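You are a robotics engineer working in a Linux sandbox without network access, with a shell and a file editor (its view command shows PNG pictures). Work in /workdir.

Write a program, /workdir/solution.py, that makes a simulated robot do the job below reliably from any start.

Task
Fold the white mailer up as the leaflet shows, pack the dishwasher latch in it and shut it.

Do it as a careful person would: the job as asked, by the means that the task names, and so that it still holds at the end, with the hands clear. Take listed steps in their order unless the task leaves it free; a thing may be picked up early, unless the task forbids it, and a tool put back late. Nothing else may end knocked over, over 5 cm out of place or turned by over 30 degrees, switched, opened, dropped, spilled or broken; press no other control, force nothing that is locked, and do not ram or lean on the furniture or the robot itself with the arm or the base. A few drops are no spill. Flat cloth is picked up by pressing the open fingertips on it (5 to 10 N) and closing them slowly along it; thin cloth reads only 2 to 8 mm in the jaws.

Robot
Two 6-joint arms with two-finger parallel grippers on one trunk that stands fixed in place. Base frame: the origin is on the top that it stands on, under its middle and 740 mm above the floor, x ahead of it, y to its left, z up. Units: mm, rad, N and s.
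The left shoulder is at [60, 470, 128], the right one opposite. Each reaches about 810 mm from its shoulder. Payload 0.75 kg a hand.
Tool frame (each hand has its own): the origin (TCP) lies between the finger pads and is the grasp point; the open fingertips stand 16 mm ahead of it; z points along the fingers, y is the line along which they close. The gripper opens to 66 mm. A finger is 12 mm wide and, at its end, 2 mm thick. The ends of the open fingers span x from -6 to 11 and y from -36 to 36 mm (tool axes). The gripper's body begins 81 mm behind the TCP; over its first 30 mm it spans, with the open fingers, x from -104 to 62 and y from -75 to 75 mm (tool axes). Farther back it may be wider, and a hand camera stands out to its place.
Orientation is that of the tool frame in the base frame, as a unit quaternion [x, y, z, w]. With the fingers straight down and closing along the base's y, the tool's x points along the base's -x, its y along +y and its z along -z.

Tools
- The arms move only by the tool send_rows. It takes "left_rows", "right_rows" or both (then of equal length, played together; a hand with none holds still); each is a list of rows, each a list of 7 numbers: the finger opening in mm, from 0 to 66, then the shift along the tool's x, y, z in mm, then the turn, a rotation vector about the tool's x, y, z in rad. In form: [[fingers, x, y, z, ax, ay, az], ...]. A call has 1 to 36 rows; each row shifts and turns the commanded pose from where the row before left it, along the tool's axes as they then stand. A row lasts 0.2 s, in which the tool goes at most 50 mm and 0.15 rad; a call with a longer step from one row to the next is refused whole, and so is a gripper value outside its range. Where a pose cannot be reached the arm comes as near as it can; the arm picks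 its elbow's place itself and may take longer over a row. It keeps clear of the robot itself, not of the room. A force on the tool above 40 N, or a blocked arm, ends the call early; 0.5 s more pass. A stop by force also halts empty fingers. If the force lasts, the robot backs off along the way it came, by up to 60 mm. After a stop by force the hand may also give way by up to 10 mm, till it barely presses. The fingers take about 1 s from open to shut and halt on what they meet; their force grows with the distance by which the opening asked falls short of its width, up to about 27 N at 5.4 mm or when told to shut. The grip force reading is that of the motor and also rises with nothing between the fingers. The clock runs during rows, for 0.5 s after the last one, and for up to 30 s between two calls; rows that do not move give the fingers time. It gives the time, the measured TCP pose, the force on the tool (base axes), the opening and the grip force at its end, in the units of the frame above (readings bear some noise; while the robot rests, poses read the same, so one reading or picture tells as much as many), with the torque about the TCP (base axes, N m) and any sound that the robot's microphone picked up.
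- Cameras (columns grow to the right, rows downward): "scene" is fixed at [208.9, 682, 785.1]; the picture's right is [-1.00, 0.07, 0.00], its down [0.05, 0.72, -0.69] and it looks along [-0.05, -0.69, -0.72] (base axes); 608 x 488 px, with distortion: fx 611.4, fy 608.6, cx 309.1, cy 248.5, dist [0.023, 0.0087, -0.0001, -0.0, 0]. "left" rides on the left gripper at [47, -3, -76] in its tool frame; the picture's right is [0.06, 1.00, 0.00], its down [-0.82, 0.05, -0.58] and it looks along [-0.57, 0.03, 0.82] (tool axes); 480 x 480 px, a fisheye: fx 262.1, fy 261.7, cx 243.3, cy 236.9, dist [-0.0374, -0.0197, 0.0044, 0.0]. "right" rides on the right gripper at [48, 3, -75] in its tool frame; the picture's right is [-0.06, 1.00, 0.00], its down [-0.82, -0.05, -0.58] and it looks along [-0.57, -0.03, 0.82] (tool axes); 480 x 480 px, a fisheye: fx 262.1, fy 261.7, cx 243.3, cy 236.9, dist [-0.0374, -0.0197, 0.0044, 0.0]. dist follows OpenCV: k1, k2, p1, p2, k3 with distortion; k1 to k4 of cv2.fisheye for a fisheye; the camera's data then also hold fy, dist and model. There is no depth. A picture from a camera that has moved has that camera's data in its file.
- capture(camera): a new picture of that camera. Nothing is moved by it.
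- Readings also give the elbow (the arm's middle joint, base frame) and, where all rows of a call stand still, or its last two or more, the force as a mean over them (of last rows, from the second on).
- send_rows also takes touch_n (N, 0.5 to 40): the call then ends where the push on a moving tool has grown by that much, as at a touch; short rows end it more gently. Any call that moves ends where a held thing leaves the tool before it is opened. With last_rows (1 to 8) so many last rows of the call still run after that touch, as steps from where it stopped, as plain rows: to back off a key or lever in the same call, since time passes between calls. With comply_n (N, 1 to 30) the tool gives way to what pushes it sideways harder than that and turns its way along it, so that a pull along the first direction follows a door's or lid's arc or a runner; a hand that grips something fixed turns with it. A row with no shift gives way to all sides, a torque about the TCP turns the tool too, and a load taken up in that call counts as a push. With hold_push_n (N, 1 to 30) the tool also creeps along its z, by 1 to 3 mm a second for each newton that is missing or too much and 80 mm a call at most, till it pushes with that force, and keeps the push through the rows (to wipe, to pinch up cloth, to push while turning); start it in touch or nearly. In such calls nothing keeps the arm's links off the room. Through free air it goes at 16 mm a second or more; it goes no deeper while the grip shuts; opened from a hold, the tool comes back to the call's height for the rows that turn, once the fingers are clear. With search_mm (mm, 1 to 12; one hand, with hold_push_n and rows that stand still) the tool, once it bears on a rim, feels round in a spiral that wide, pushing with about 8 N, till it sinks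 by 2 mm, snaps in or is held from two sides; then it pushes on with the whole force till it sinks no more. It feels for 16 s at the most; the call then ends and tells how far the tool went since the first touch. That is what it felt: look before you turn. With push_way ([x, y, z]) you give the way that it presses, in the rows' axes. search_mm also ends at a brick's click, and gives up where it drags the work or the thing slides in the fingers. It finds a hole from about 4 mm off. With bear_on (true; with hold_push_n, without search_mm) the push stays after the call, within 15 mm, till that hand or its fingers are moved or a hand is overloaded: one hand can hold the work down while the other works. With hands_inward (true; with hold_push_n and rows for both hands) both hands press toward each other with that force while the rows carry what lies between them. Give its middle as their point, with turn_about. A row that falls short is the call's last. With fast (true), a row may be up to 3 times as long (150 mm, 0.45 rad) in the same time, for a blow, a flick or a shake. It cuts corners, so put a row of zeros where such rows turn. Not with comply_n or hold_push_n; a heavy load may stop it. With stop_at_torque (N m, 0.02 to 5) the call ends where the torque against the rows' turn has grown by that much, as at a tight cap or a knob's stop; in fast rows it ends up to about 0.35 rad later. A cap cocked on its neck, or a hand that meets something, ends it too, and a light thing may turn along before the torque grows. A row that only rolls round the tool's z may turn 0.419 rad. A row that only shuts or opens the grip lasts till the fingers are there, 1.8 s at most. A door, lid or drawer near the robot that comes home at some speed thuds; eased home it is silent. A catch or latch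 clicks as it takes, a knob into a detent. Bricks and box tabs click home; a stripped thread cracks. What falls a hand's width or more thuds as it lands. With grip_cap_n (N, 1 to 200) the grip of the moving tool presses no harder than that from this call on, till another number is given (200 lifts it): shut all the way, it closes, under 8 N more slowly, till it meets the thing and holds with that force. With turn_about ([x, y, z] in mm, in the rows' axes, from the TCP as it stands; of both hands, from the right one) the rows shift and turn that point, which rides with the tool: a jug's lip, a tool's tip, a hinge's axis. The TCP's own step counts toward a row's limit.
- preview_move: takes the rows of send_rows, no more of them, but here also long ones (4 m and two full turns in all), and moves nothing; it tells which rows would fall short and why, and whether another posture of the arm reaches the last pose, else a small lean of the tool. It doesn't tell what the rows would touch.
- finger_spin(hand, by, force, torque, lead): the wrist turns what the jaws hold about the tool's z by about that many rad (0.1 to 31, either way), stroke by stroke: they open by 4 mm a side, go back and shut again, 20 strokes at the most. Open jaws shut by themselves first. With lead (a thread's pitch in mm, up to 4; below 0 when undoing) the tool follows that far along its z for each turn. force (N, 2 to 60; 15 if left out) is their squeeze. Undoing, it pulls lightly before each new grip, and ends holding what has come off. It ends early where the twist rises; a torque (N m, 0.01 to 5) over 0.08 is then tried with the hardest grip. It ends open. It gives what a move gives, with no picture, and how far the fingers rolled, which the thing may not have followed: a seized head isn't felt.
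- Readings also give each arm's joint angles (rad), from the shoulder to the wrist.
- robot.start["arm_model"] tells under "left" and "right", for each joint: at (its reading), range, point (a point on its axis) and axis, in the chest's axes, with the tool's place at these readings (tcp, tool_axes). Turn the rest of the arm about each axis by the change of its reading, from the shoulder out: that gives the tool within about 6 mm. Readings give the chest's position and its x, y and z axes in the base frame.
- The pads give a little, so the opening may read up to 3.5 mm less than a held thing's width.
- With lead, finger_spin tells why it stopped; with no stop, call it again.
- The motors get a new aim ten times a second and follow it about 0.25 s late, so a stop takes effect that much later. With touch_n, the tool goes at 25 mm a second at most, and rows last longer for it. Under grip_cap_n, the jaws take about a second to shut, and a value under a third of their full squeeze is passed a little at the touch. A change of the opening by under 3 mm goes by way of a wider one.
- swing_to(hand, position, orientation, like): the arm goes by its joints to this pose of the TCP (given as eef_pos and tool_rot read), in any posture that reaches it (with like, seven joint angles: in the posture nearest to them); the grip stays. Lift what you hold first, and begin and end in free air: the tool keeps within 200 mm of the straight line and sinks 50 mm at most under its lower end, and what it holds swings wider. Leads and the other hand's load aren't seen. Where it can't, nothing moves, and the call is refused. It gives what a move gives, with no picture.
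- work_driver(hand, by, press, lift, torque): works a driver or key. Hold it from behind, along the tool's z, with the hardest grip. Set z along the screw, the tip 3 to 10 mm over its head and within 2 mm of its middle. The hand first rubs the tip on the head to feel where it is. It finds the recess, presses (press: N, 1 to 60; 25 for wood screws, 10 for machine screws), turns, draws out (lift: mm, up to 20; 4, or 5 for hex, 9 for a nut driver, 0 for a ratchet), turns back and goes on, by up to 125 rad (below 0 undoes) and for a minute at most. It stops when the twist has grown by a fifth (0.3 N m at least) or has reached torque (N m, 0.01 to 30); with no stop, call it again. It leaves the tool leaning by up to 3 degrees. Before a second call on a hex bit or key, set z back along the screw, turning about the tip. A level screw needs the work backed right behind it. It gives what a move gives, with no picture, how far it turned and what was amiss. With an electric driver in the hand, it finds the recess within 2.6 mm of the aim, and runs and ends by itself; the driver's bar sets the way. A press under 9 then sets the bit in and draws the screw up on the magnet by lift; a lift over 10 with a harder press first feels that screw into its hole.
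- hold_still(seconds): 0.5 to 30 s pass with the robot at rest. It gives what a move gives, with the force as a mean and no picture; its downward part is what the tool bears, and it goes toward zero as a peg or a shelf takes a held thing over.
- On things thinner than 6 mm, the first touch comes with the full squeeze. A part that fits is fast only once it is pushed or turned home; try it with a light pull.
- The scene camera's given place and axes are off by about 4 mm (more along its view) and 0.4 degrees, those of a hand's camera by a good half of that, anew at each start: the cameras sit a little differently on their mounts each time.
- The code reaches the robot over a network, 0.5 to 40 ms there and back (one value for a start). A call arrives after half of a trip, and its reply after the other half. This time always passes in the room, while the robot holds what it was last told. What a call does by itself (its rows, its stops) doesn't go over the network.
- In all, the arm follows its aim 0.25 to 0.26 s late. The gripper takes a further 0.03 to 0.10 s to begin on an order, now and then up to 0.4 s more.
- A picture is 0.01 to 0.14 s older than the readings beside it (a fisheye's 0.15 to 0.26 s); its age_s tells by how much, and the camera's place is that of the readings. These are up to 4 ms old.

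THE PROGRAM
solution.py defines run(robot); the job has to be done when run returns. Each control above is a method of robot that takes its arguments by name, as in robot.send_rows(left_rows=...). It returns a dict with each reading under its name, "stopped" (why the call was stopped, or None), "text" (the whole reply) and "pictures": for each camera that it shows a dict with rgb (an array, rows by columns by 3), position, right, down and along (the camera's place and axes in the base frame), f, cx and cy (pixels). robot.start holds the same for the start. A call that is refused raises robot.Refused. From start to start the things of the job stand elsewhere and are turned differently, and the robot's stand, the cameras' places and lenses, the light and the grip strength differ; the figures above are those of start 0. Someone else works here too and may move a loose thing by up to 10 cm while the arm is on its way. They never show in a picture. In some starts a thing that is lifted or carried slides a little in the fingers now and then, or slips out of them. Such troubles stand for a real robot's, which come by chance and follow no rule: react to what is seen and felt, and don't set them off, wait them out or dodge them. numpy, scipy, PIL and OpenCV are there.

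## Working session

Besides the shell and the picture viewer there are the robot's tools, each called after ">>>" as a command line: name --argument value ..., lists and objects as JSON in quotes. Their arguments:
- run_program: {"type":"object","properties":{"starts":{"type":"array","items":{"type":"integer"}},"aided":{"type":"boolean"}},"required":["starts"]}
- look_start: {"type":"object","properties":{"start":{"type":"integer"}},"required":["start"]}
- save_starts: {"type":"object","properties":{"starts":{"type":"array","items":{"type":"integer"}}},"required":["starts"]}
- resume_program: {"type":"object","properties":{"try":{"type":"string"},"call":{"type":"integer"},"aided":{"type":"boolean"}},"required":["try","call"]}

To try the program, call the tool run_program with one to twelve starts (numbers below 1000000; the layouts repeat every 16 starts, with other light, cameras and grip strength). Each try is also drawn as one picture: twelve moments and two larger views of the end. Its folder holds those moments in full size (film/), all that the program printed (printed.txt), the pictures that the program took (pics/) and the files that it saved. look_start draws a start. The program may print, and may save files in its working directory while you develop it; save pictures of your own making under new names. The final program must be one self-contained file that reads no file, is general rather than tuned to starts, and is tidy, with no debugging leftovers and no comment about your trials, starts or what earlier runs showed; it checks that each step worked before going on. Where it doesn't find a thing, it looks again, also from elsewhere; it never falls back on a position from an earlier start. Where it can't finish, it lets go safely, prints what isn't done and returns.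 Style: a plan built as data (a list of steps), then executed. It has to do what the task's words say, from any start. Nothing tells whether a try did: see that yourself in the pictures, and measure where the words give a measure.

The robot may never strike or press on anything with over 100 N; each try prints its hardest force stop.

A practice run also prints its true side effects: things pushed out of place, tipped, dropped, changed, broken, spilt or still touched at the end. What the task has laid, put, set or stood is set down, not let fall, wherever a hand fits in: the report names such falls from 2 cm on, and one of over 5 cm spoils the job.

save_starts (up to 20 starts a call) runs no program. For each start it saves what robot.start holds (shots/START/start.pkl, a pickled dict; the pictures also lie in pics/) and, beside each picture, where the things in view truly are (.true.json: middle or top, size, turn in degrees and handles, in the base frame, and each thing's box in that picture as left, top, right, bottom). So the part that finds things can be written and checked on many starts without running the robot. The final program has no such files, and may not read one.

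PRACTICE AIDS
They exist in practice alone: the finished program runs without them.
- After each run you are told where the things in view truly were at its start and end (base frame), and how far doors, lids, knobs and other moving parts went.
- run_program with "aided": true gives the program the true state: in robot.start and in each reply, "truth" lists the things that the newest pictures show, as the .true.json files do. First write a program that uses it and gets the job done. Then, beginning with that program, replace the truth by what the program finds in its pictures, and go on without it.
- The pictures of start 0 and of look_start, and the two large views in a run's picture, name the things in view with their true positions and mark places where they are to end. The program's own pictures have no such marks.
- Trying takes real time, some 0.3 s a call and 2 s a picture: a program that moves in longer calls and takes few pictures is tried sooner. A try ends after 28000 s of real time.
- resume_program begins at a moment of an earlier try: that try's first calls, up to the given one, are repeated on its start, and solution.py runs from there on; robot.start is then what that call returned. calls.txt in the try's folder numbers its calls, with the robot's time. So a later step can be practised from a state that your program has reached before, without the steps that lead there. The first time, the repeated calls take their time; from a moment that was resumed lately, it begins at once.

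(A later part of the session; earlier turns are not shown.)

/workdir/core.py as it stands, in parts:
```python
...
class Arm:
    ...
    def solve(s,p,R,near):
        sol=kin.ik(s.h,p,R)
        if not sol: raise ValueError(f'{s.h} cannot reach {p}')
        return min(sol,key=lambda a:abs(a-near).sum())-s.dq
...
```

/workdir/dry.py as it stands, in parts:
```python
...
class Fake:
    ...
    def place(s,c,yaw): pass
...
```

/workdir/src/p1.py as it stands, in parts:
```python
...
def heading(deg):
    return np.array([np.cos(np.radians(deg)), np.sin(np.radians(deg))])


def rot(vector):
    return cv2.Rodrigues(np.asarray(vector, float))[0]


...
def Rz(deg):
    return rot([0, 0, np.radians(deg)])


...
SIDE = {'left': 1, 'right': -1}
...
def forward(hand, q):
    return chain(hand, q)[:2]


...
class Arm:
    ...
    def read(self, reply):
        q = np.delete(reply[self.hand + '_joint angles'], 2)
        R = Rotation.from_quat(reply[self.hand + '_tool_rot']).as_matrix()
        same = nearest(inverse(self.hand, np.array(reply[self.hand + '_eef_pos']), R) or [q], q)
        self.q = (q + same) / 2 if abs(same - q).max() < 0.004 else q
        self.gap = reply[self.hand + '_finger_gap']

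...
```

>>> run_program --starts '[0,4,7,9]' --aided true

```text
start 0: the program ran to its end; ended at 78 s after 73 calls; force stops 0; side effects: none; picture: runs/065_start0/film.png
truly, at the start (base frame, mm): white mailer middle [142.0, -12.0, 2.0], turned 84.0 degrees; dishwasher latch middle [146.0, 270.0, 12.0], turned -144.0 degrees; white mailer inside top [138.0, -11.0, 3.0], turned 84.0 degrees; white mailer front wall middle [223.0, -21.0, 2.0], turned to 0.0 degrees (shut 90.0, open 0.0); white mailer right front ear middle [235.0, 93.0, 2.0], turned to -0.0 degrees (shut 90.0, open 0.0); white mailer right outer wall middle [155.0, 107.0, 2.0], turned to -0.0 degrees (shut 90.0, open 0.0); white mailer left front ear middle [210.0, -134.0, 2.0], turned to -0.0 degrees (shut 90.0, open 0.0); white mailer right wall top middle [159.0, 135.0, 2.0], turned to 0.0 degrees (shut 90.0, open 0.0); white mailer right inner wall middle [162.0, 164.0, 2.0], turned to 0.0 degrees (shut 90.0, open 0.0); white mailer left outer wall middle [129.0, -130.0, 2.0], turned to -0.0 degrees (shut 90.0, open 0.0); white mailer back wall middle [61.0, -2.0, 2.0], turned to -0.0 degrees (shut 90.0, open 0.0); white mailer right back ear middle [75.0, 111.0, 2.0], turned to 0.0 degrees (shut 90.0, open 0.0); white mailer left wall top middle [126.0, -158.0, 2.0], turned to 0.0 degrees (shut 90.0, open 0.0); white mailer left inner wall middle [123.0, -187.0, 2.0], turned to 0.0 degrees (shut 90.0, open 0.0); white mailer left back ear middle [49.0, -117.0, 2.0], turned to 0.0 degrees (shut 90.0, open 0.0); white mailer lid middle [-19.0, 6.0, 2.0], turned to -0.0 degrees (shut 90.0, open 0.0)
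truly, at the end (base frame, mm): white mailer middle [142.0, -12.0, 2.0], turned 84.0 degrees; dishwasher latch middle [146.0, 270.0, 12.0], turned -144.0 degrees; white mailer inside top [138.0, -11.0, 3.0], turned 84.0 degrees; white mailer back wall middle [61.0, -2.0, 2.0], turned to -0.0 degrees (shut 90.0, open 0.0); white mailer left outer wall middle [129.0, -130.0, 2.0], turned to -0.0 degrees (shut 90.0, open 0.0); white mailer left back ear middle [49.0, -117.0, 2.0], turned to 0.0 degrees (shut 90.0, open 0.0); white mailer front wall middle [223.0, -21.0, 2.0], turned to 0.0 degrees (shut 90.0, open 0.0); white mailer left wall top middle [126.0, -158.0, 2.0], turned to 0.0 degrees (shut 90.0, open 0.0); white mailer lid middle [-19.0, 6.0, 2.0], turned to -0.0 degrees (shut 90.0, open 0.0); white mailer left front ear middle [210.0, -134.0, 2.0], turned to -0.0 degrees (shut 90.0, open 0.0); white mailer right outer wall middle [155.0, 107.0, 2.0], turned to -0.0 degrees (shut 90.0, open 0.0); white mailer right back ear middle [75.0, 111.0, 2.0], turned to 0.0 degrees (shut 90.0, open 0.0); white mailer left inner wall middle [123.0, -187.0, 2.0], turned to 0.0 degrees (shut 90.0, open 0.0); white mailer left lid wing middle [-32.0, -93.0, 2.0], turned to 0.0 degrees (shut 90.0, open 0.0); white mailer right wall top middle [159.0, 135.0, 2.0], turned to 0.0 degrees (shut 90.0, open 0.0); white mailer right front ear middle [235.0, 93.0, 2.0], turned to -0.0 degrees (shut 90.0, open 0.0)
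truly, parts that move: white mailer front wall turns from 90 (shut) to 0 (open) degrees: 0 at the start, 0 to 0 on the way, 0 at the end; white mailer right front ear turns from 90 (shut) to 0 (open) degrees: -0 at the start, -0 to -0 on the way, -0 at the end; white mailer right outer wall turns from 90 (shut) to 0 (open) degrees: -0 at the start, -0 to -0 on the way, -0 at the end; white mailer left front ear turns from 90 (shut) to 0 (open) degrees: -0 at the start, -0 to -0 on the way, -0 at the end; white mailer right wall top turns from 90 (shut) to 0 (open) degrees: 0 at the start, 0 to 0 on the way, 0 at the end; white mailer right inner wall turns from 90 (shut) to 0 (open) degrees: 0 at the start, 0 to 0 on the way, 0 at the end; white mailer left outer wall turns from 90 (shut) to 0 (open) degrees: -0 at the start, -0 to -0 on the way, -0 at the end; white mailer back wall turns from 90 (shut) to 0 (open) degrees: -0 at the start, -0 to -0 on the way, -0 at the end

start 4: the program ran to its end; ended at 64 s after 61 calls; force stops 0; side effects: none; picture: runs/065_start4/film.png
truly, at the start (base frame, mm): white mailer middle [128.0, 219.0, 2.0], turned -125.0 degrees; dishwasher latch middle [124.0, -192.0, 12.0], turned 49.0 degrees; white mailer inside top [132.0, 216.0, 3.0], turned -125.0 degrees; white mailer left inner wall middle [230.0, 362.0, 2.0], turned to 0.0 degrees (shut 90.0, open 0.0); white mailer left wall top middle [214.0, 339.0, 2.0], turned to 0.0 degrees (shut 90.0, open 0.0); white mailer left back ear middle [260.0, 265.0, 2.0], turned to 0.0 degrees (shut 90.0, open 0.0); white mailer left outer wall middle [197.0, 316.0, 2.0], turned to -0.0 degrees (shut 90.0, open 0.0); white mailer left lid wing middle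 [320.0, 206.0, 2.0], turned to 0.0 degrees (shut 90.0, open 0.0); white mailer left front ear middle [129.0, 359.0, 2.0], turned to -0.0 degrees (shut 90.0, open 0.0); white mailer back wall middle [195.0, 171.0, 2.0], turned to -0.0 degrees (shut 90.0, open 0.0); white mailer lid middle [261.0, 125.0, 2.0], turned to -0.0 degrees (shut 90.0, open 0.0); white mailer tuck flap middle [324.0, 80.0, 2.0], turned to -0.0 degrees (shut 90.0, open 0.0); mailer leaflet middle [459.0, 30.0, 133.0], turned -106.0 degrees; white mailer front wall middle [62.0, 266.0, 2.0], turned to 0.0 degrees (shut 90.0, open 0.0)
truly, at the end (base frame, mm): white mailer middle [128.0, 219.0, 2.0], turned -125.0 degrees; dishwasher latch middle [124.0, -192.0, 12.0], turned 49.0 degrees; white mailer inside top [132.0, 216.0, 3.0], turned -125.0 degrees; white mailer right lid wing middle [204.0, 42.0, 2.0], turned to 0.0 degrees (shut 90.0, open 0.0); white mailer lid middle [261.0, 125.0, 2.0], turned to -0.0 degrees (shut 90.0, open 0.0); white mailer tuck flap middle [324.0, 80.0, 2.0], turned to -0.0 degrees (shut 90.0, open 0.0); white mailer right back ear middle [128.0, 78.0, 2.0], turned to 0.0 degrees (shut 90.0, open 0.0); white mailer back wall middle [195.0, 171.0, 2.0], turned to -0.0 degrees (shut 90.0, open 0.0); mailer leaflet middle [459.0, 30.0, 133.0], turned -106.0 degrees; white mailer left lid wing middle [320.0, 206.0, 2.0], turned to 0.0 degrees (shut 90.0, open 0.0); white mailer right outer wall middle [60.0, 121.0, 2.0], turned to -0.0 degrees (shut 90.0, open 0.0); white mailer right wall top middle [43.0, 98.0, 2.0], turned to 0.0 degrees (shut 90.0, open 0.0); white mailer right inner wall middle [27.0, 75.0, 2.0], turned to 0.0 degrees (shut 90.0, open 0.0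); white mailer left back ear middle [260.0, 265.0, 2.0], turned to 0.0 degrees (shut 90.0, open 0.0); white mailer right front ear middle [-4.0, 172.0, 2.0], turned to -0.0 degrees (shut 90.0, open 0.0); white mailer left outer wall middle [197.0, 316.0, 2.0], turned to -0.0 degrees (shut 90.0, open 0.0)
truly, parts that move: white mailer left inner wall turns from 90 (shut) to 0 (open) degrees: 0 at the start, 0 to 0 on the way, 0 at the end; white mailer left wall top turns from 90 (shut) to 0 (open) degrees: 0 at the start, 0 to 0 on the way, 0 at the end; white mailer left back ear turns from 90 (shut) to 0 (open) degrees: 0 at the start, 0 to 0 on the way, 0 at the end; white mailer left outer wall turns from 90 (shut) to 0 (open) degrees: -0 at the start, -0 to -0 on the way, -0 at the end; white mailer left lid wing turns from 90 (shut) to 0 (open) degrees: 0 at the start, 0 to 0 on the way, 0 at the end; white mailer left front ear turns from 90 (shut) to 0 (open) degrees: -0 at the start, -0 to -0 on the way, -0 at the end; white mailer back wall turns from 90 (shut) to 0 (open) degrees: -0 at the start, -0 to -0 on the way, -0 at the end; white mailer lid turns from 90 (shut) to 0 (open) degrees: -0 at the start, -0 to -0 on the way, -0 at the end
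skip right (0, 0, 0, 310)
skip right (55, -45, 90, 310)
skip right (20, -45, -135, 230)
skip right (0, -90, -90, 310)

start 7: the program ran to its end; ended at 72 s after 67 calls; force stops 0; side effects: none; picture: runs/065_start7/film.png
truly, at the start (base frame, mm): white mailer middle [196.0, -85.0, 2.0], turned 66.0 degrees; dishwasher latch middle [11.0, 198.0, 12.0], turned -119.0 degrees; white mailer inside top [192.0, -84.0, 3.0], turned 66.0 degrees; white mailer right inner wall middle [267.0, 76.0, 2.0], turned to 0.0 degrees (shut 90.0, open 0.0); white mailer right wall top middle [256.0, 50.0, 2.0], turned to 0.0 degrees (shut 90.0, open 0.0); white mailer right front ear middle [316.0, -13.0, 2.0], turned to -0.0 degrees (shut 90.0, open 0.0); white mailer right outer wall middle [244.0, 24.0, 2.0], turned to -0.0 degrees (shut 90.0, open 0.0); white mailer right back ear middle [168.0, 52.0, 2.0], turned to 0.0 degrees (shut 90.0, open 0.0); white mailer front wall middle [271.0, -118.0, 2.0], turned to 0.0 degrees (shut 90.0, open 0.0); white mailer left front ear middle [224.0, -223.0, 2.0], turned to -0.0 degrees (shut 90.0, open 0.0); white mailer left outer wall middle [148.0, -194.0, 2.0], turned to -0.0 degrees (shut 90.0, open 0.0); white mailer left wall top middle [136.0, -221.0, 2.0], turned to 0.0 degrees (shut 90.0, open 0.0); white mailer left inner wall middle [125.0, -247.0, 2.0], turned to 0.0 degrees (shut 90.0, open 0.0); white mailer right lid wing middle [86.0, 73.0, 2.0], turned to 0.0 degrees (shut 90.0, open 0.0); white mailer back wall middle [121.0, -52.0, 2.0], turned to -0.0 degrees (shut 90.0, open 0.0); white mailer left back ear middle [76.0, -158.0, 2.0], turned to 0.0 degrees (shut 90.0, open 0.0)
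truly, at the end (base frame, mm): white mailer middle [196.0, -85.0, 2.0], turned 66.0 degrees; dishwasher latch middle [11.0, 198.0, 12.0], turned -119.0 degrees; white mailer inside top [192.0, -84.0, 3.0], turned 66.0 degrees; white mailer back wall middle [121.0, -52.0, 2.0], turned to -0.0 degrees (shut 90.0, open 0.0); white mailer left outer wall middle [148.0, -194.0, 2.0], turned to -0.0 degrees (shut 90.0, open 0.0); white mailer front wall middle [271.0, -118.0, 2.0], turned to 0.0 degrees (shut 90.0, open 0.0); white mailer left back ear middle [76.0, -158.0, 2.0], turned to 0.0 degrees (shut 90.0, open 0.0); white mailer left wall top middle [136.0, -221.0, 2.0], turned to 0.0 degrees (shut 90.0, open 0.0); white mailer left front ear middle [224.0, -223.0, 2.0], turned to -0.0 degrees (shut 90.0, open 0.0); white mailer right outer wall middle [244.0, 24.0, 2.0], turned to -0.0 degrees (shut 90.0, open 0.0); white mailer left inner wall middle [125.0, -247.0, 2.0], turned to 0.0 degrees (shut 90.0, open 0.0); white mailer lid middle [47.0, -20.0, 2.0], turned to -0.0 degrees (shut 90.0, open 0.0); white mailer right back ear middle [168.0, 52.0, 2.0], turned to 0.0 degrees (shut 90.0, open 0.0); white mailer left lid wing middle [5.0, -111.0, 2.0], turned to 0.0 degrees (shut 90.0, open 0.0); white mailer right front ear middle [316.0, -13.0, 2.0], turned to -0.0 degrees (shut 90.0, open 0.0); white mailer right wall top middle [256.0, 50.0, 2.0], turned to 0.0 degrees (shut 90.0, open 0.0)
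truly, parts that move: white mailer right inner wall turns from 90 (shut) to 0 (open) degrees: 0 at the start, 0 to 0 on the way, 0 at the end; white mailer right wall top turns from 90 (shut) to 0 (open) degrees: 0 at the start, 0 to 0 on the way, 0 at the end; white mailer right front ear turns from 90 (shut) to 0 (open) degrees: -0 at the start, -0 to -0 on the way, -0 at the end; white mailer right outer wall turns from 90 (shut) to 0 (open) degrees: -0 at the start, -0 to -0 on the way, -0 at the end; white mailer right back ear turns from 90 (shut) to 0 (open) degrees: 0 at the start, 0 to 0 on the way, 0 at the end; white mailer front wall turns from 90 (shut) to 0 (open) degrees: 0 at the start, 0 to 0 on the way, 0 at the end; white mailer left front ear turns from 90 (shut) to 0 (open) degrees: -0 at the start, -0 to -0 on the way, -0 at the end; white mailer left outer wall turns from 90 (shut) to 0 (open) degrees: -0 at the start, -0 to -0 on the way, -0 at the end
skip left (0, 0, 0, 310)
skip left (0, -90, -90, 310)

start 9: the program ran to its end; ended at 77 s after 73 calls; force stops 0; side effects: none; picture: runs/065_start9/film.png
truly, at the start (base frame, mm): white mailer middle [239.0, -42.0, 2.0], turned 101.0 degrees; dishwasher latch middle [283.0, 200.0, 12.0], turned 150.0 degrees; white mailer inside top [235.0, -43.0, 3.0], turned 101.0 degrees; white mailer left front ear middle [340.0, -138.0, 2.0], turned to -0.0 degrees (shut 90.0, open 0.0); white mailer left outer wall middle [262.0, -159.0, 2.0], turned to -0.0 degrees (shut 90.0, open 0.0); white mailer front wall middle [319.0, -26.0, 2.0], turned to 0.0 degrees (shut 90.0, open 0.0); white mailer left wall top middle [268.0, -187.0, 2.0], turned to 0.0 degrees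 (shut 90.0, open 0.0); white mailer left inner wall middle [273.0, -215.0, 2.0], turned to 0.0 degrees (shut 90.0, open 0.0); white mailer left back ear middle [182.0, -170.0, 2.0], turned to 0.0 degrees (shut 90.0, open 0.0); white mailer right front ear middle [295.0, 86.0, 2.0], turned to -0.0 degrees (shut 90.0, open 0.0); white mailer back wall middle [158.0, -58.0, 2.0], turned to -0.0 degrees (shut 90.0, open 0.0); white mailer right inner wall middle [204.0, 131.0, 2.0], turned to 0.0 degrees (shut 90.0, open 0.0); white mailer right wall top middle [209.0, 103.0, 2.0], turned to 0.0 degrees (shut 90.0, open 0.0); white mailer right outer wall middle [215.0, 75.0, 2.0], turned to -0.0 degrees (shut 90.0, open 0.0); white mailer left lid wing middle [98.0, -173.0, 2.0], turned to 0.0 degrees (shut 90.0, open 0.0); white mailer lid middle [79.0, -74.0, 2.0], turned to -0.0 degrees (shut 90.0, open 0.0)
truly, at the end (base frame, mm): white mailer middle [239.0, -42.0, 2.0], turned 101.0 degrees; dishwasher latch middle [283.0, 200.0, 12.0], turned 150.0 degrees; white mailer inside top [235.0, -43.0, 3.0], turned 101.0 degrees; white mailer back wall middle [158.0, -58.0, 2.0], turned to -0.0 degrees (shut 90.0, open 0.0); white mailer left back ear middle [182.0, -170.0, 2.0], turned to 0.0 degrees (shut 90.0, open 0.0); white mailer left outer wall middle [262.0, -159.0, 2.0], turned to -0.0 degrees (shut 90.0, open 0.0); white mailer front wall middle [319.0, -26.0, 2.0], turned to 0.0 degrees (shut 90.0, open 0.0); white mailer left wall top middle [268.0, -187.0, 2.0], turned to 0.0 degrees (shut 90.0, open 0.0); white mailer lid middle [79.0, -74.0, 2.0], turned to -0.0 degrees (shut 90.0, open 0.0); white mailer left front ear middle [340.0, -138.0, 2.0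], turned to -0.0 degrees (shut 90.0, open 0.0); white mailer left lid wing middle [98.0, -173.0, 2.0], turned to 0.0 degrees (shut 90.0, open 0.0); white mailer right back ear middle [137.0, 54.0, 2.0], turned to 0.0 degrees (shut 90.0, open 0.0); white mailer right outer wall middle [215.0, 75.0, 2.0], turned to -0.0 degrees (shut 90.0, open 0.0); white mailer left inner wall middle [273.0, -215.0, 2.0], turned to 0.0 degrees (shut 90.0, open 0.0); white mailer right wall top middle [209.0, 103.0, 2.0], turned to 0.0 degrees (shut 90.0, open 0.0); white mailer right lid wing middle [58.0, 24.0, 2.0], turned to 0.0 degrees (shut 90.0, open 0.0)
truly, parts that move: white mailer left front ear turns from 90 (shut) to 0 (open) degrees: -0 at the start, -0 to -0 on the way, -0 at the end; white mailer left outer wall turns from 90 (shut) to 0 (open) degrees: -0 at the start, -0 to -0 on the way, -0 at the end; white mailer front wall turns from 90 (shut) to 0 (open) degrees: 0 at the start, 0 to 0 on the way, 0 at the end; white mailer left wall top turns from 90 (shut) to 0 (open) degrees: 0 at the start, 0 to 0 on the way, 0 at the end; white mailer left inner wall turns from 90 (shut) to 0 (open) degrees: 0 at the start, 0 to 0 on the way, 0 at the end; white mailer left back ear turns from 90 (shut) to 0 (open) degrees: 0 at the start, 0 to 0 on the way, 0 at the end; white mailer right front ear turns from 90 (shut) to 0 (open) degrees: -0 at the start, -0 to -0 on the way, -0 at the end; white mailer back wall turns from 90 (shut) to 0 (open) degrees: -0 at the start, -0 to -0 on the way, -0 at the end
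```

```bash
cd /workdir; cat > t12.py <<'E'
import pickle,cv2,numpy as np,glob
rows=[]
for f in sorted(glob.glob('runs/06[45]_*/log.pkl')):
    L=pickle.load(open(f,'rb')); k=[0,1,3,len(L)-5,len(L)-2]
    rows.append(np.hstack([cv2.resize(L[i][4]['rgb'][...,::-1],(300,300),interpolation=cv2.INTER_AREA) for i in k]))
cv2.imwrite('tmp/a.png',np.vstack(rows)); print({k:v for k,v in L[0][4].items() if k!='rgb'},L[0][3].keys())
E
python3 t12.py
```

```text
{'position': array([220.3, 227.6, 409.6]), 'right': array([-0.0562,  0.9983,  0.0145]), 'down': array([0.9379, 0.0479, 0.3436]), 'along': array([ 0.3424,  0.033 , -0.939 ]), 'f': 262.1, 'cx': 243.3, 'cy': 236.9, 'fy': 261.7, 'dist': array([-0.0374, -0.0197,  0.0044,  0.    ]), 'model': 'fisheye', 'age_s': 0.198} dict_keys(['stopped', 'text', 'taken', 'truth'])
```

View /workdir/tmp/a.png

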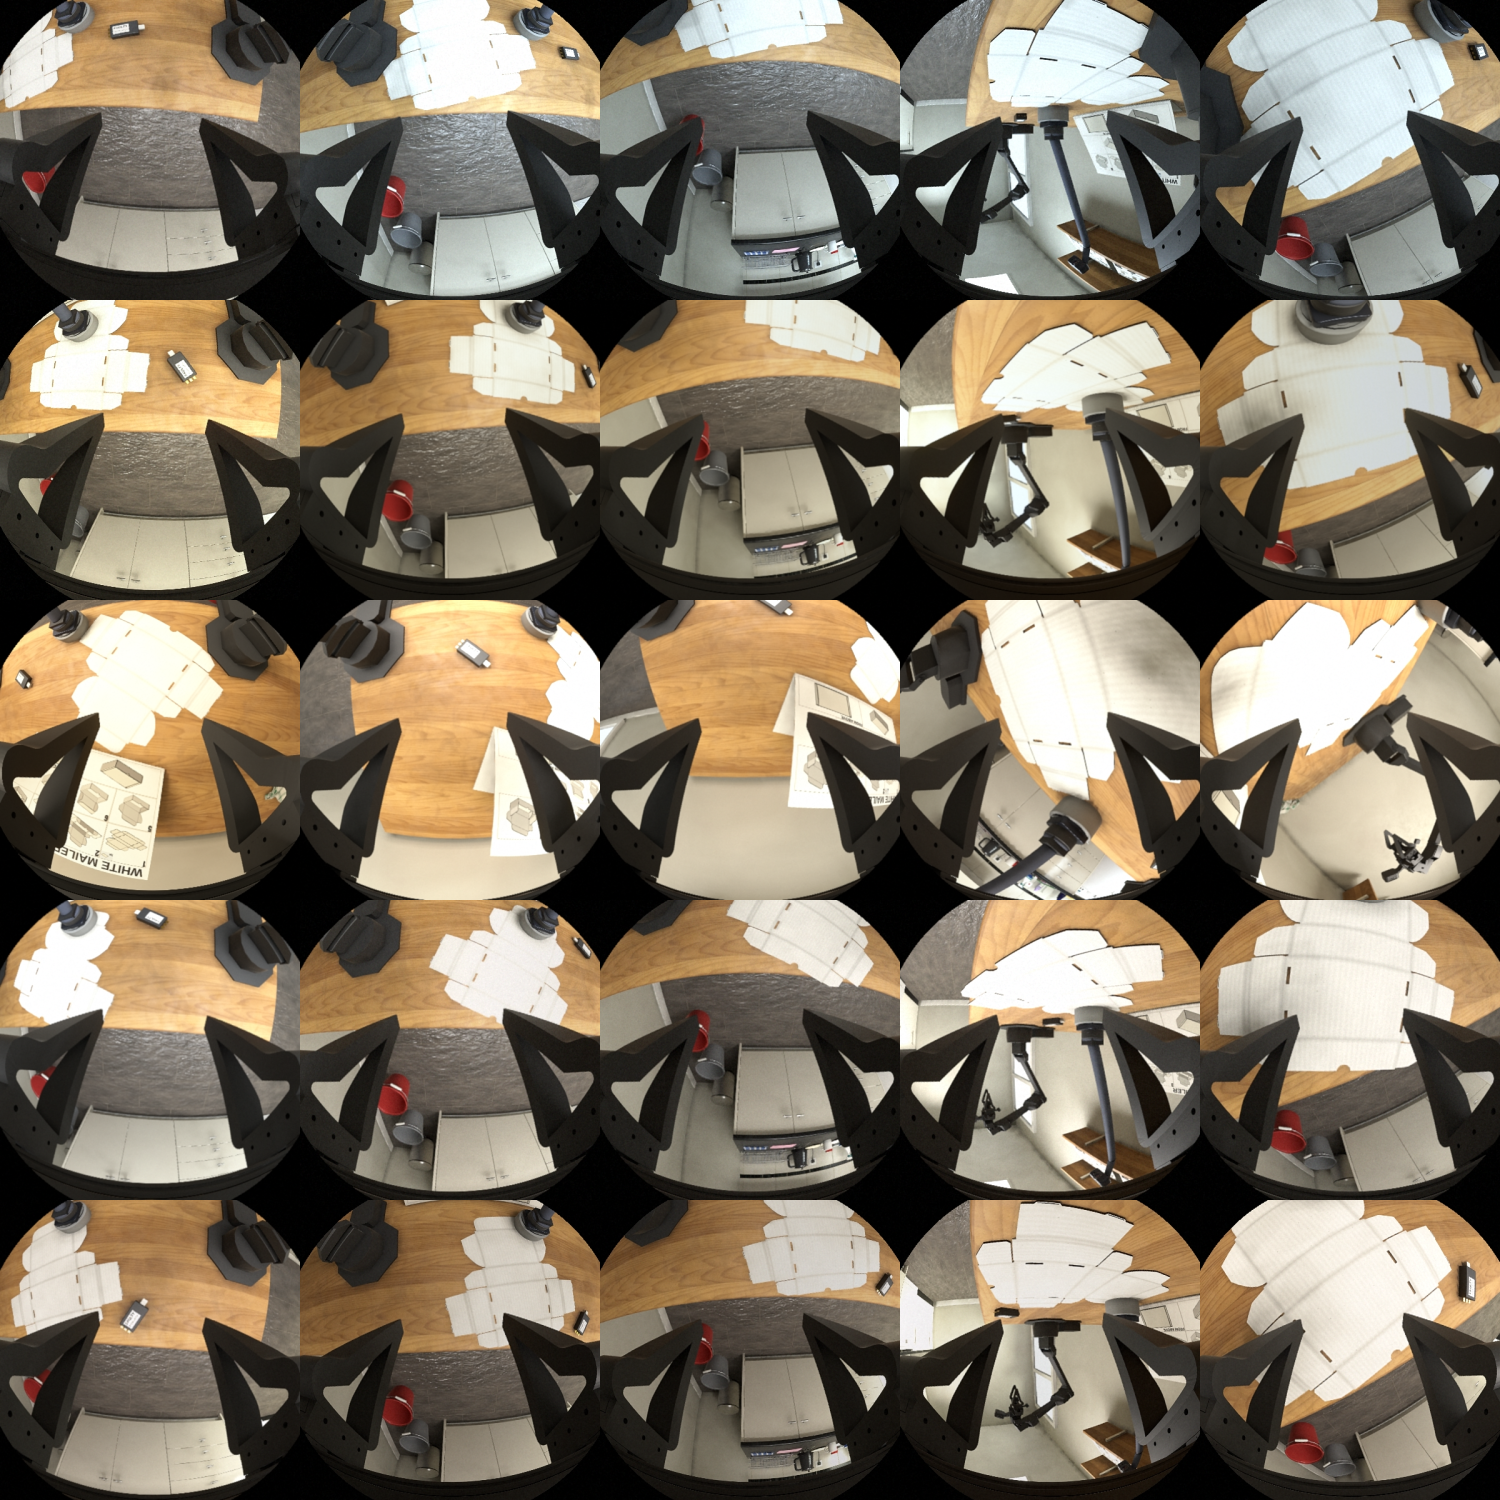

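```bash
cd /workdir; ls -l --time-style=full-iso runs/06[45]_*/log.pkl | cut -c30-; cat > src/p2.py <<'E'


# ---------------------------------------------------------------- the mailer
# Its frame has the origin under the middle of the base, x toward the front wall and z up.
# A name's + or - tells the side (y). A shape maps panel names to hinge angles.

CARD = 3
Panel = namedtuple('Panel', 'parent hinge axis outline')
Place = namedtuple('Place', 'x y yaw')


def blank():
    panels = {}

    def add(name, parent, hinge, axis, outline):
        panels[name] = Panel(parent, np.array([*hinge, CARD / 2]), np.array([*axis, 0.]), np.array(outline, float))

    def both(half):
        return half + [(x, -y) for x, y in half[::-1]]

    notch = [tuple([107, 0] + 10.3 * heading(180 - a)) for a in (15, 40, 65, 90)]
    add('base', None, (0, 0), (0, 1), both([(56.5, 90), (56.5, 93.4), (-56.5, 93.4), (-56.5, 90)]))
    add('front', 'base', (56.5, 0), (0, -1), both(notch + [(107, 90), (56.5, 90)]))
    add('back', 'base', (-56.5, 0), (0, 1), both([(-56.5, 90), (-107.7, 90), (-107.7, 82)]))
    add('lid', 'back', (-107.7, 0), (0, 1), both([(-107.7, 82), (-218, 82), (-218, 76.5)]))
    add('tuck', 'lid', (-218, 0), (0, 1),
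        both([(-218, 76.5), (-245, 76.5), (-253.5, 73.5), (-259.5, 67.5), (-262, 59)]))
    ear = [(59.5, 90), (104, 90), (103, 116), (88.5, 141), (62.5, 141), (59.5, 138)]
    tabs = [(53.5, 151.1), (51, 198.5), (40, 198.5), (39, 201.5), (20, 201.5), (19, 198.5)]
    for s, side in ((1, '+'), (-1, '-')):
        for name, parent, hinge, outline in (
                ('front ear', 'front', 90, ear),
                ('back ear', 'back', 90, [(-x, y) for x, y in ear[::-1]]),
                ('outer', 'base', 93.4, [(-57, 93.4), (57, 93.4), (57, 144.4), (-57, 144.4)]),
                ('top', 'outer' + side, 144.4, [(-54, 144.4), (54, 144.4), (54, 151.1), (-54, 151.1)]),
                ('inner', 'top' + side, 151.1, tabs + [(-x, y) for x, y in tabs[::-1]]),
                ('wing', 'lid', 82, [(-209.5, 82), (-109.5, 82), (-112, 90), (-118, 98), (-129, 107.5),
                                     (-156, 123), (-196, 123)])):
            add(name + side, parent, (0, s * hinge), (s, 0), [(x, s * y) for x, y in outline][::s])
    return panels


PANELS = blank()
SLOTS = [np.array([(a * 18, b * 83.5), (a * 41, b * 83.5), (a * 41, b * 87.8), (a * 18, b * 87.8)])[::-a * b]
         for a in (1, -1) for b in (1, -1)]


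def along(outline, step):
    """Points on a closed outline at most `step` apart, and the edge's direction at each."""
    points, directions = [], []
    for a, b in zip(outline, np.roll(outline, -1, 0)):
        length = np.linalg.norm(b - a)
        count = int(np.ceil(length / step))
        points += [a + (b - a) * k / count for k in range(count)]
        directions += [(b - a) / length] * count
    return np.array(points), np.array(directions)


def flat_edges():
    """Points on the free edges of the flat blank's upper face, with their outward normals."""
    points, normals = [], []
    for outline, step in [(panel.outline, 4) for panel in PANELS.values()] + [(slot, 2) for slot in SLOTS]:
        for p, t in zip(*along(outline, step)):
            p, n = p + 0.3 * step * t, np.array([t[1], -t[0]])
            if step == 2 or all(cv2.pointPolygonTest(np.float32(panel.outline), tuple(p + 0.5 * n), False) < 0
                                for panel in PANELS.values()):
                points.append([*p, CARD])
                normals.append([*n, 0])
    return np.array(points), np.array(normals)


EDGE_POINTS, EDGE_NORMALS = flat_edges()
RIMS = {name: np.pad(along(panel.outline, 25)[0], ((0, 0), (0, 1))) + [0, 0, CARD / 2]
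        for name, panel in PANELS.items()}


def frame(place):
    return np.array([place[0], place[1], 0.]), Rz(place[2])


def panel_frames(place, shape):
    frames = {None: frame(place)}
    for name, panel in PANELS.items():
        origin, axes = frames[panel.parent]
        R = rot(panel.axis * np.radians(shape.get(name, 0)))
        frames[name] = origin + axes @ (panel.hinge - R @ panel.hinge), axes @ R
    return frames


def mailer_faces(place, shape, eye):
    """The outline of each panel's face that is turned to the eye."""
    frames = panel_frames(place, shape)
    faces = []
    for name, rim in RIMS.items():
        origin, axes = frames[name]
        points = rim @ axes.T + origin
        faces.append(points + axes[:, 2] * CARD / 2 * np.sign((eye - points[0]) @ axes[:, 2]))
    return faces


# ---------------------------------------------------------------- pictures

OPEN_FINGERS = [[(0, 205), (130, 175), (178, 168), (178, 225), (118, 400), (100, 415), (240, 440), (240, 480), (0, 480)],
                [(480, 205), (350, 175), (312, 168), (312, 225), (368, 400), (385, 415), (240, 440), (240, 480), (480, 480)]]


def sample(image, pixels):
    pixels = np.float32(pixels)
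    return cv2.remap(image, pixels[..., 0], pixels[..., 1], cv2.INTER_LINEAR)


class Shot:
    """A picture from a hand's camera, with its pixels sorted into card, wood and dark."""

    def __init__(self, arm, picture):
        self.arm, self.q, self.lens = arm, arm.q.copy(), picture
        p, R = forward(arm.hand, arm.q)
        axes = np.stack([picture['right'], picture['down'], picture['along']], 1)
        self.given = R.T @ (picture['position'] - p), R.T @ Rotation.from_matrix(axes).as_matrix()
        red, green, self.blue = cv2.split(cv2.GaussianBlur(np.float32(picture['rgb']), (0, 0), 0.7))
        free = np.zeros(red.shape, np.uint8)
        cv2.circle(free, (int(picture['cx']), int(picture['cy'])), 262, 1, -1)
        cv2.fillPoly(free, np.int32(OPEN_FINGERS), 0)
        self.free = np.float32(free)
        warmth = np.log((red + 10) / (self.blue + 10))
        woody = (free > 0) & (warmth > 0.5) & (red > 80) & (green > 0.5 * red)
        warm = np.median(warmth[woody]) if woody.any() else 0.9
        pale = (free > 0) & (warmth < 0.4 * warm)
        self.light = green / (np.percentile(green[pale], 95) if pale.any() else 255)
        lit = self.free * np.clip((self.light - 0.3) / 0.08, 0, 1)
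        self.wood = np.clip((warmth / warm - 0.6) / 0.2 + 0.5, 0, 1) * self.free * (red > 55) * (green > 0.5 * red)
        self.card = lit * (1 - self.wood)
        self.dark = (self.free - lit) * (1 - self.wood)

    def camera(self, offsets=None, mount=None):
        """Place and axes of the camera, by the arm's calibration or a trial one."""
        if offsets is None:
            offsets, mount = self.arm.offsets, self.arm.mount
        p, R = forward(self.arm.hand, self.q + offsets)
        return p + R @ (self.given[0] + mount[:3]), R @ rot(mount[3:]) @ self.given[1]

    def project(self, points, camera):
        x, y, z = np.moveaxis((points - camera[0]) @ camera[1], -1, 0)
        r = np.hypot(x, y) + 1e-9
        angle = np.minimum(np.arctan2(r, z), 1.4)
        k = angle * np.polyval([*self.lens['dist'][3::-1], 1], angle ** 2) / r
        return np.stack([self.lens['f'] * x * k + self.lens['cx'], self.lens['fy'] * y * k + self.lens['cy']], -1)

    def from_above(self, image, xs, ys, z=0):
        """The image laid on a level grid; rows run along x."""
        x, y = np.meshgrid(xs, ys, indexing='ij')
        return sample(image, self.project(np.stack([x, y, np.full(x.shape, z)], -1), self.camera()))

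    def ground(self):
        """x and y of the point at table height that each pixel looks at."""
        v, u = np.indices(self.free.shape)
        a, b = (u - self.lens['cx']) / self.lens['f'], (v - self.lens['cy']) / self.lens['fy']
        r = np.hypot(a, b) + 1e-9
        angles = np.linspace(0, 1.4, 100)
        angle = np.interp(r, angles * np.polyval([*self.lens['dist'][3::-1], 1], angles ** 2), angles)
        p, R = self.camera()
        rays = np.stack([a / r * np.sin(angle), b / r * np.sin(angle), np.cos(angle)], -1) @ R.T
        reach = p[2] / np.maximum(-rays[..., 2], 1e-3)
        return p[0] + rays[..., 0] * reach, p[1] + rays[..., 1] * reach


def search(shot, evidence, outlines, cell, z, yaws):
    """Where on the table the outlines best have evidence inside and none round them: (share, place)."""
    xs, ys = np.arange(-60, 480, cell), np.arange(-480, 480, cell)
    half = int(max(np.linalg.norm(outline, axis=1).max() for outline in outlines) / cell) + 5
    grid = shot.from_above(evidence, *(np.pad(v, half, 'reflect', reflect_type='odd') for v in (xs, ys)), z)
    best = (-1, None)
    for yaw in yaws:
        inside = np.zeros((2 * half + 1,) * 2, np.uint8)
        for outline in outlines:
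            cv2.fillPoly(inside, [np.int32(((outline @ Rz(yaw)[:2, :2].T)[:, ::-1] / cell + half) * 16)], 1, shift=4)
        kernel = np.ones((7, 7), np.uint8)
        band, ring = inside - 0.8 * cv2.erode(inside, kernel), cv2.dilate(inside, kernel) - inside
        template = np.float32(band / band.sum() - ring / ring.sum()) / 2
        _, share, _, (j, i) = cv2.minMaxLoc(cv2.matchTemplate(grid, template, cv2.TM_CCORR))
        if share > best[0]:
            best = share, Place(xs[i], ys[j], yaw)
    return best


def search_blank(shot):
    return search(shot, shot.card - shot.wood, [panel.outline for panel in PANELS.values()], 6., CARD,
                  range(-180, 180, 5))


Sighting = namedtuple('Sighting', 'shot camera weight')


def sight_blank(shot, guesses):
    """The camera's pose in the flat blank's frame, fitted to the blank's edges; None if they are not seen."""
    brightness = np.log(shot.blue + 25)
    clear = shot.free - cv2.dilate(cv2.morphologyEx(shot.dark, cv2.MORPH_OPEN, np.ones((13, 13))), np.ones((5, 5)))
    nudges = np.diag([0.1] * 3 + [0.001] * 3)
    damping = np.diag([1 / 6] * 3 + [25] * 3) ** 2

    def moved(camera, step):
        return rot(step[3:]) @ camera[0] + step[:3], rot(step[3:]) @ camera[1]

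    def refine(camera, reaches):
        for reach in reaches:
            pixels = shot.project(EDGE_POINTS, camera)
            t = shot.project(EDGE_POINTS + np.cross(EDGE_NORMALS, [0, 0, 0.5]), camera) - pixels
            normal = np.stack([-t[:, 1], t[:, 0]], 1) / (np.linalg.norm(t, axis=1)[:, None] + 1e-9)
            normal *= np.sign((normal * (shot.project(EDGE_POINTS + EDGE_NORMALS / 2, camera) - pixels)).sum(1))[:, None]
            spacing = 0.5 if reach < 6 else 1
            offsets = np.arange(-reach - 1, reach + 1.01, spacing)
            line = pixels[:, None] + normal[:, None] * offsets[:, None]
            profile = sample(brightness if reach > 3 else shot.blue, line)
            fall = (profile[:, :-2] - profile[:, 2:]) / (2 * spacing) * (sample(clear, line[:, 1:-1]) > 0.9)
            if reach <= 3:
                fall /= profile.mean(1)[:, None] + 25
            liking = np.minimum(fall, 0.25) * np.exp(-0.5 * (offsets[1:-1] / reach) ** 2) + 0.05 * fall
            k = np.clip(liking.argmax(1), 1, fall.shape[1] - 2)
            before, peak, after = (fall[np.arange(len(k)), k + d] for d in (-1, 0, 1))
            edge = offsets[k + 1] + spacing * np.clip((before - after) / 2 / np.minimum(before - 2 * peak + after, -1e-6), -1, 1)
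            visible = sample(clear, pixels[None])[0] > 0.9
            found = visible & (peak > 0.06)
            J = np.stack([((shot.project(EDGE_POINTS, moved(camera, d)) - pixels) * normal).sum(1) / d.sum()
                          for d in nudges], 1)
            step = np.zeros(6)
            for n in range(6):
                weight = found / (1 + ((edge - J @ step) / (0.3 * reach * 0.8 ** n + 0.2)) ** 2) ** 1.5
                information = J.T @ (J * weight[:, None]) + damping
                step = np.linalg.solve(information, J.T @ (weight * edge))
            camera = moved(camera, step)
        return (found & (abs(edge - J @ step) < 1)).sum(), visible.sum(), camera, information

    p, R = shot.camera()
    starts = []
    for origin, axes in map(frame, guesses):
        camera = axes.T @ (p - origin), axes.T @ R
        starts += [moved(camera, np.array([0, 0, z, a, b, 0])) for z, a, b in
                   ((0, 0, 0), (0, 0.05, 0), (0, -0.05, 0), (0, 0, 0.05), (0, 0, -0.05), (12, 0, 0), (-12, 0, 0))]
    rough = max((refine(camera, (24, 16, 10, 6, 4, 4)) for camera in starts), key=lambda fit: fit[0])
    hits, visible, camera, information = refine(rough[2], (4, 3, 2, 2))
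    if hits < max(100, 0.55 * visible):
        return None
    spread = 16 * np.linalg.inv(information) + np.diag([0.5] * 3 + [0.002] * 3) ** 2
    return Sighting(shot, camera, np.linalg.cholesky(np.linalg.inv(spread)).T)


def calibrate(arms, sightings, place):
    """Set the arms' offsets so that all sightings agree on the blank; gives its place and each one's misfit."""
    prior = np.tile([0.02] * 6 + [2.5] * 3 + [0.004] * 3, 2)

    def misfits(x):
        origin, axes = frame(x[24:])
        rows = []
        for shot, (p, R), weight in sightings:
            own = x[:12] if shot.arm.hand == 'left' else x[12:24]
            eye, eye_axes = shot.camera(own[:6], own[6:])
            turn = axes.T @ eye_axes @ R.T
            rows.append(weight @ np.r_[axes.T @ (eye - origin) - turn @ p, cv2.Rodrigues(turn)[0].ravel()])
        return np.array(rows)

    start = np.concatenate([np.r_[arms[hand].offsets, arms[hand].mount] for hand in SIDE] + [place])
    x = least_squares(lambda x: np.r_[misfits(x).ravel(), x[:24] / prior], start, x_scale=np.r_[prior, 5, 5, 1],
                      loss='soft_l1', f_scale=2, max_nfev=12).x
    for hand, own in zip(SIDE, (x[:12], x[12:24])):
        arms[hand].offsets, arms[hand].mount = own[:6], own[6:]
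    return Place(*x[24:]), np.linalg.norm(misfits(x), axis=1)
E
cat > vt.py <<'E'
import pickle,glob,time,sys
exec(open('/workdir/src/p1.py').read()+open('/workdir/src/p2.py').read())
np.set_printoptions(precision=2,suppress=True,linewidth=200)
class A:
    def __init__(s,h): s.hand=h; s.offsets=np.zeros(6); s.mount=np.zeros(6)
def load(f):
    L=pickle.load(open(f,'rb')); arms={h:A(h) for h in SIDE}; S=[]
    for h,tag,q,r,pic in L: arms[h].q=q; S.append((tag,Shot(arms[h],pic)))
    tr={t['name']:t for e in L for t in e[3]['truth']}
    return arms,S,tr
E
cat > t13.py <<'E'
from vt import *
out={}
for f in sorted(glob.glob('runs/06[45]_*/log.pkl')):
    arms,S,tr=load(f); t0=time.time(); sg=[]
    F=[search_blank(s) for tag,s in S[:2]]; place=max(F,key=lambda a:a[0])[1]; print(f,[(round(a,2),np.array(b)) for a,b in F])
    bad=[]
    for tag,s in S:
        if tag=='s2': continue
        n=sum(x.shot.arm is s.arm for x in sg)
        g=sight_blank(s,[place]+([search_blank(s)[1]] if n<3 else []))
        if g is None: bad.append((s.arm.hand,tag)); continue
        sg.append(g); place,m=calibrate(arms,sg,place)
    t=tr['white mailer']; print('  ',np.array(place),t['centre'],t['yaw']-90,'misfit',m.round(1),'bad',bad,'t',round(time.time()-t0))
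    for h in SIDE: print('  ',np.degrees(arms[h].offsets),arms[h].mount[:3],np.degrees(arms[h].mount[3:]))
    out[f]={h:(arms[h].offsets,arms[h].mount) for h in SIDE}
pickle.dump(out,open('tmp/cal2.pkl','wb'))
E
python3 t13.py
```

```text
1484 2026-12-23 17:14:48.801257429 +0000 runs/064_start12/log.pkl
1836 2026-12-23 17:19:46.509244059 +0000 runs/065_start0/log.pkl
1274 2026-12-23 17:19:07.321245819 +0000 runs/065_start4/log.pkl
1849 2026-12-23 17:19:34.589244594 +0000 runs/065_start7/log.pkl
1933 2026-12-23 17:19:53.425243748 +0000 runs/065_start9/log.pkl
runs/064_start12/log.pkl [(0.39, array([ 120., -186.,   10.])), (0.56, array([ 144., -210.,   10.]))]
   [ 128.98 -203.2    11.56] [130.0, -202.0, 2.0] 12.0 misfit [1.5 1.7 1.  1.  1.  0.5 0.6 0.9 1.1 1.5 0.6 0.4 0.8 0.8 0.5 0.4 0.9 0.9] bad [] t 6
   [ 0.66 -0.05  0.11 -0.11 -1.96  0.45] [ 1.22  0.5  -2.58] [-0.08  0.05 -0.02]
   [-1.1  -0.06  0.16  2.08  0.59 -1.  ] [-2.24 -1.51  2.45] [-0.18 -0.02 -0.03]
runs/065_start0/log.pkl [(0.54, array([162.,  18.,  -5.])), (0.64, array([138., -42.,  -5.]))]
   [147.97 -11.69  -6.5 ] [142.0, -12.0, 2.0] -6.0 misfit [1.1 1.4 1.7 0.9 1.2 0.9 1.3 1.1 0.7 0.5 0.9 1.7 0.9 1.2 0.6 0.6 0.6 0.7 0.7 1.1 1.1 1. ] bad [] t 8
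   [-0.46 -0.46 -0.09  2.63 -1.91 -3.48] [ 0.37 -1.72  0.81] [ 0.08 -0.03  0.09]
   [-0.8  -0.29  0.6   2.04 -2.01  1.13] [-3.27 -1.24 -1.08] [-0.16  0.03  0.05]
runs/065_start4/log.pkl [(0.65, array([132., 222., 150.])), (0.32, array([132., 240., 145.]))]
   [125.93 217.49 144.06] [128.0, 219.0, 2.0] -215.0 misfit [1.4 1.4 1.  1.5 0.7 0.4 1.  0.7 0.7 0.6 0.4 1.2 1.2 0.6 0.6 1.  1.6 1.9] bad [] t 6
   [ 0.02 -0.28  0.23  1.42 -0.05 -3.69] [-0.22  0.4   1.98] [-0.35 -0.11  0.08]
   [-0.67  0.23  0.08  0.02  1.91 -0.53] [-2.47 -0.44  5.  ] [ 0.15  0.2  -0.02]
runs/065_start7/log.pkl [(0.59, array([204., -54., -25.])), (0.65, array([198., -84., -25.]))]
   [195.28 -86.34 -24.17] [196.0, -85.0, 2.0] -24.0 misfit [2.2 1.7 0.9 1.2 1.5 0.9 0.8 1.3 1.3 1.2 0.6 0.9 0.5 0.5 0.8 0.6 0.6 0.8 1.  0.7] bad [] t 7
   [-0.27 -0.08  0.17  1.84 -1.3  -0.55] [-2.22 -0.97  0.9 ] [ 0.16 -0.06  0.03]
   [ 0.09 -0.18  0.1  -0.32  0.12 -3.38] [-3.39  1.29  2.95] [-0.04 -0.15 -0.09]
runs/065_start9/log.pkl [(0.58, array([228., -48.,  10.])), (0.6, array([252., -54.,  10.]))]
   [236.   -41.31  11.32] [239.0, -42.0, 2.0] 11.0 misfit [1.6 1.4 1.4 0.6 0.7 0.6 0.7 0.5 0.5 0.6 0.7 1.4 1.  1.  0.5 0.5 0.5 0.5 0.6 0.9 0.7 0.8] bad [] t 7
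   [ 0.34 -0.17  0.14 -0.27  0.2   1.59] [-1.42  1.08  2.68] [ 0.29 -0.14 -0.06]
   [-0.51 -0.17  0.11  1.93  0.72 -0.88] [ 1.15  0.01 -0.54] [-0.18 -0.12 -0.03]
```

```bash
cd /workdir; ls; ls src tmp | head -100; wc -l src/*.py stages.py job.py gather.py dry.py dev.py
```

```text
__pycache__
clr.py
coll.py
core.py
d.sh
dev.py
dry.py
fit0.py
gather.py
geo.py
job.py
kin.py
lf.sh
lg.sh
ll.sh
model.py
mont.py
pics
runs
shots
solution.py
src
stages.py
start0
t1.py
t10.py
t11.py
t12.py
t13.py
t2.py
t3.py
t4.py
t5.py
t6.py
t7.sh
t8.py
t9.py
tmp
vt.py
src:
p1.py
p2.py

tmp:
a.png
cal.pkl
cal2.pkl
e.py
exp017.py
exp019.py
exp022.py
exp024.py
exp025.py
exp026.py
exp028.py
exp031.py
exp034.py
leaf.png
log.txt
m.png
m0.png
m1.png
m2.png
m3.png
poses.pkl
rect.png
stages037.py
stages_062.py
  287 src/p1.py
  266 src/p2.py
  168 stages.py
   82 job.py
   24 gather.py
   64 dry.py
   44 dev.py
  935 total
```

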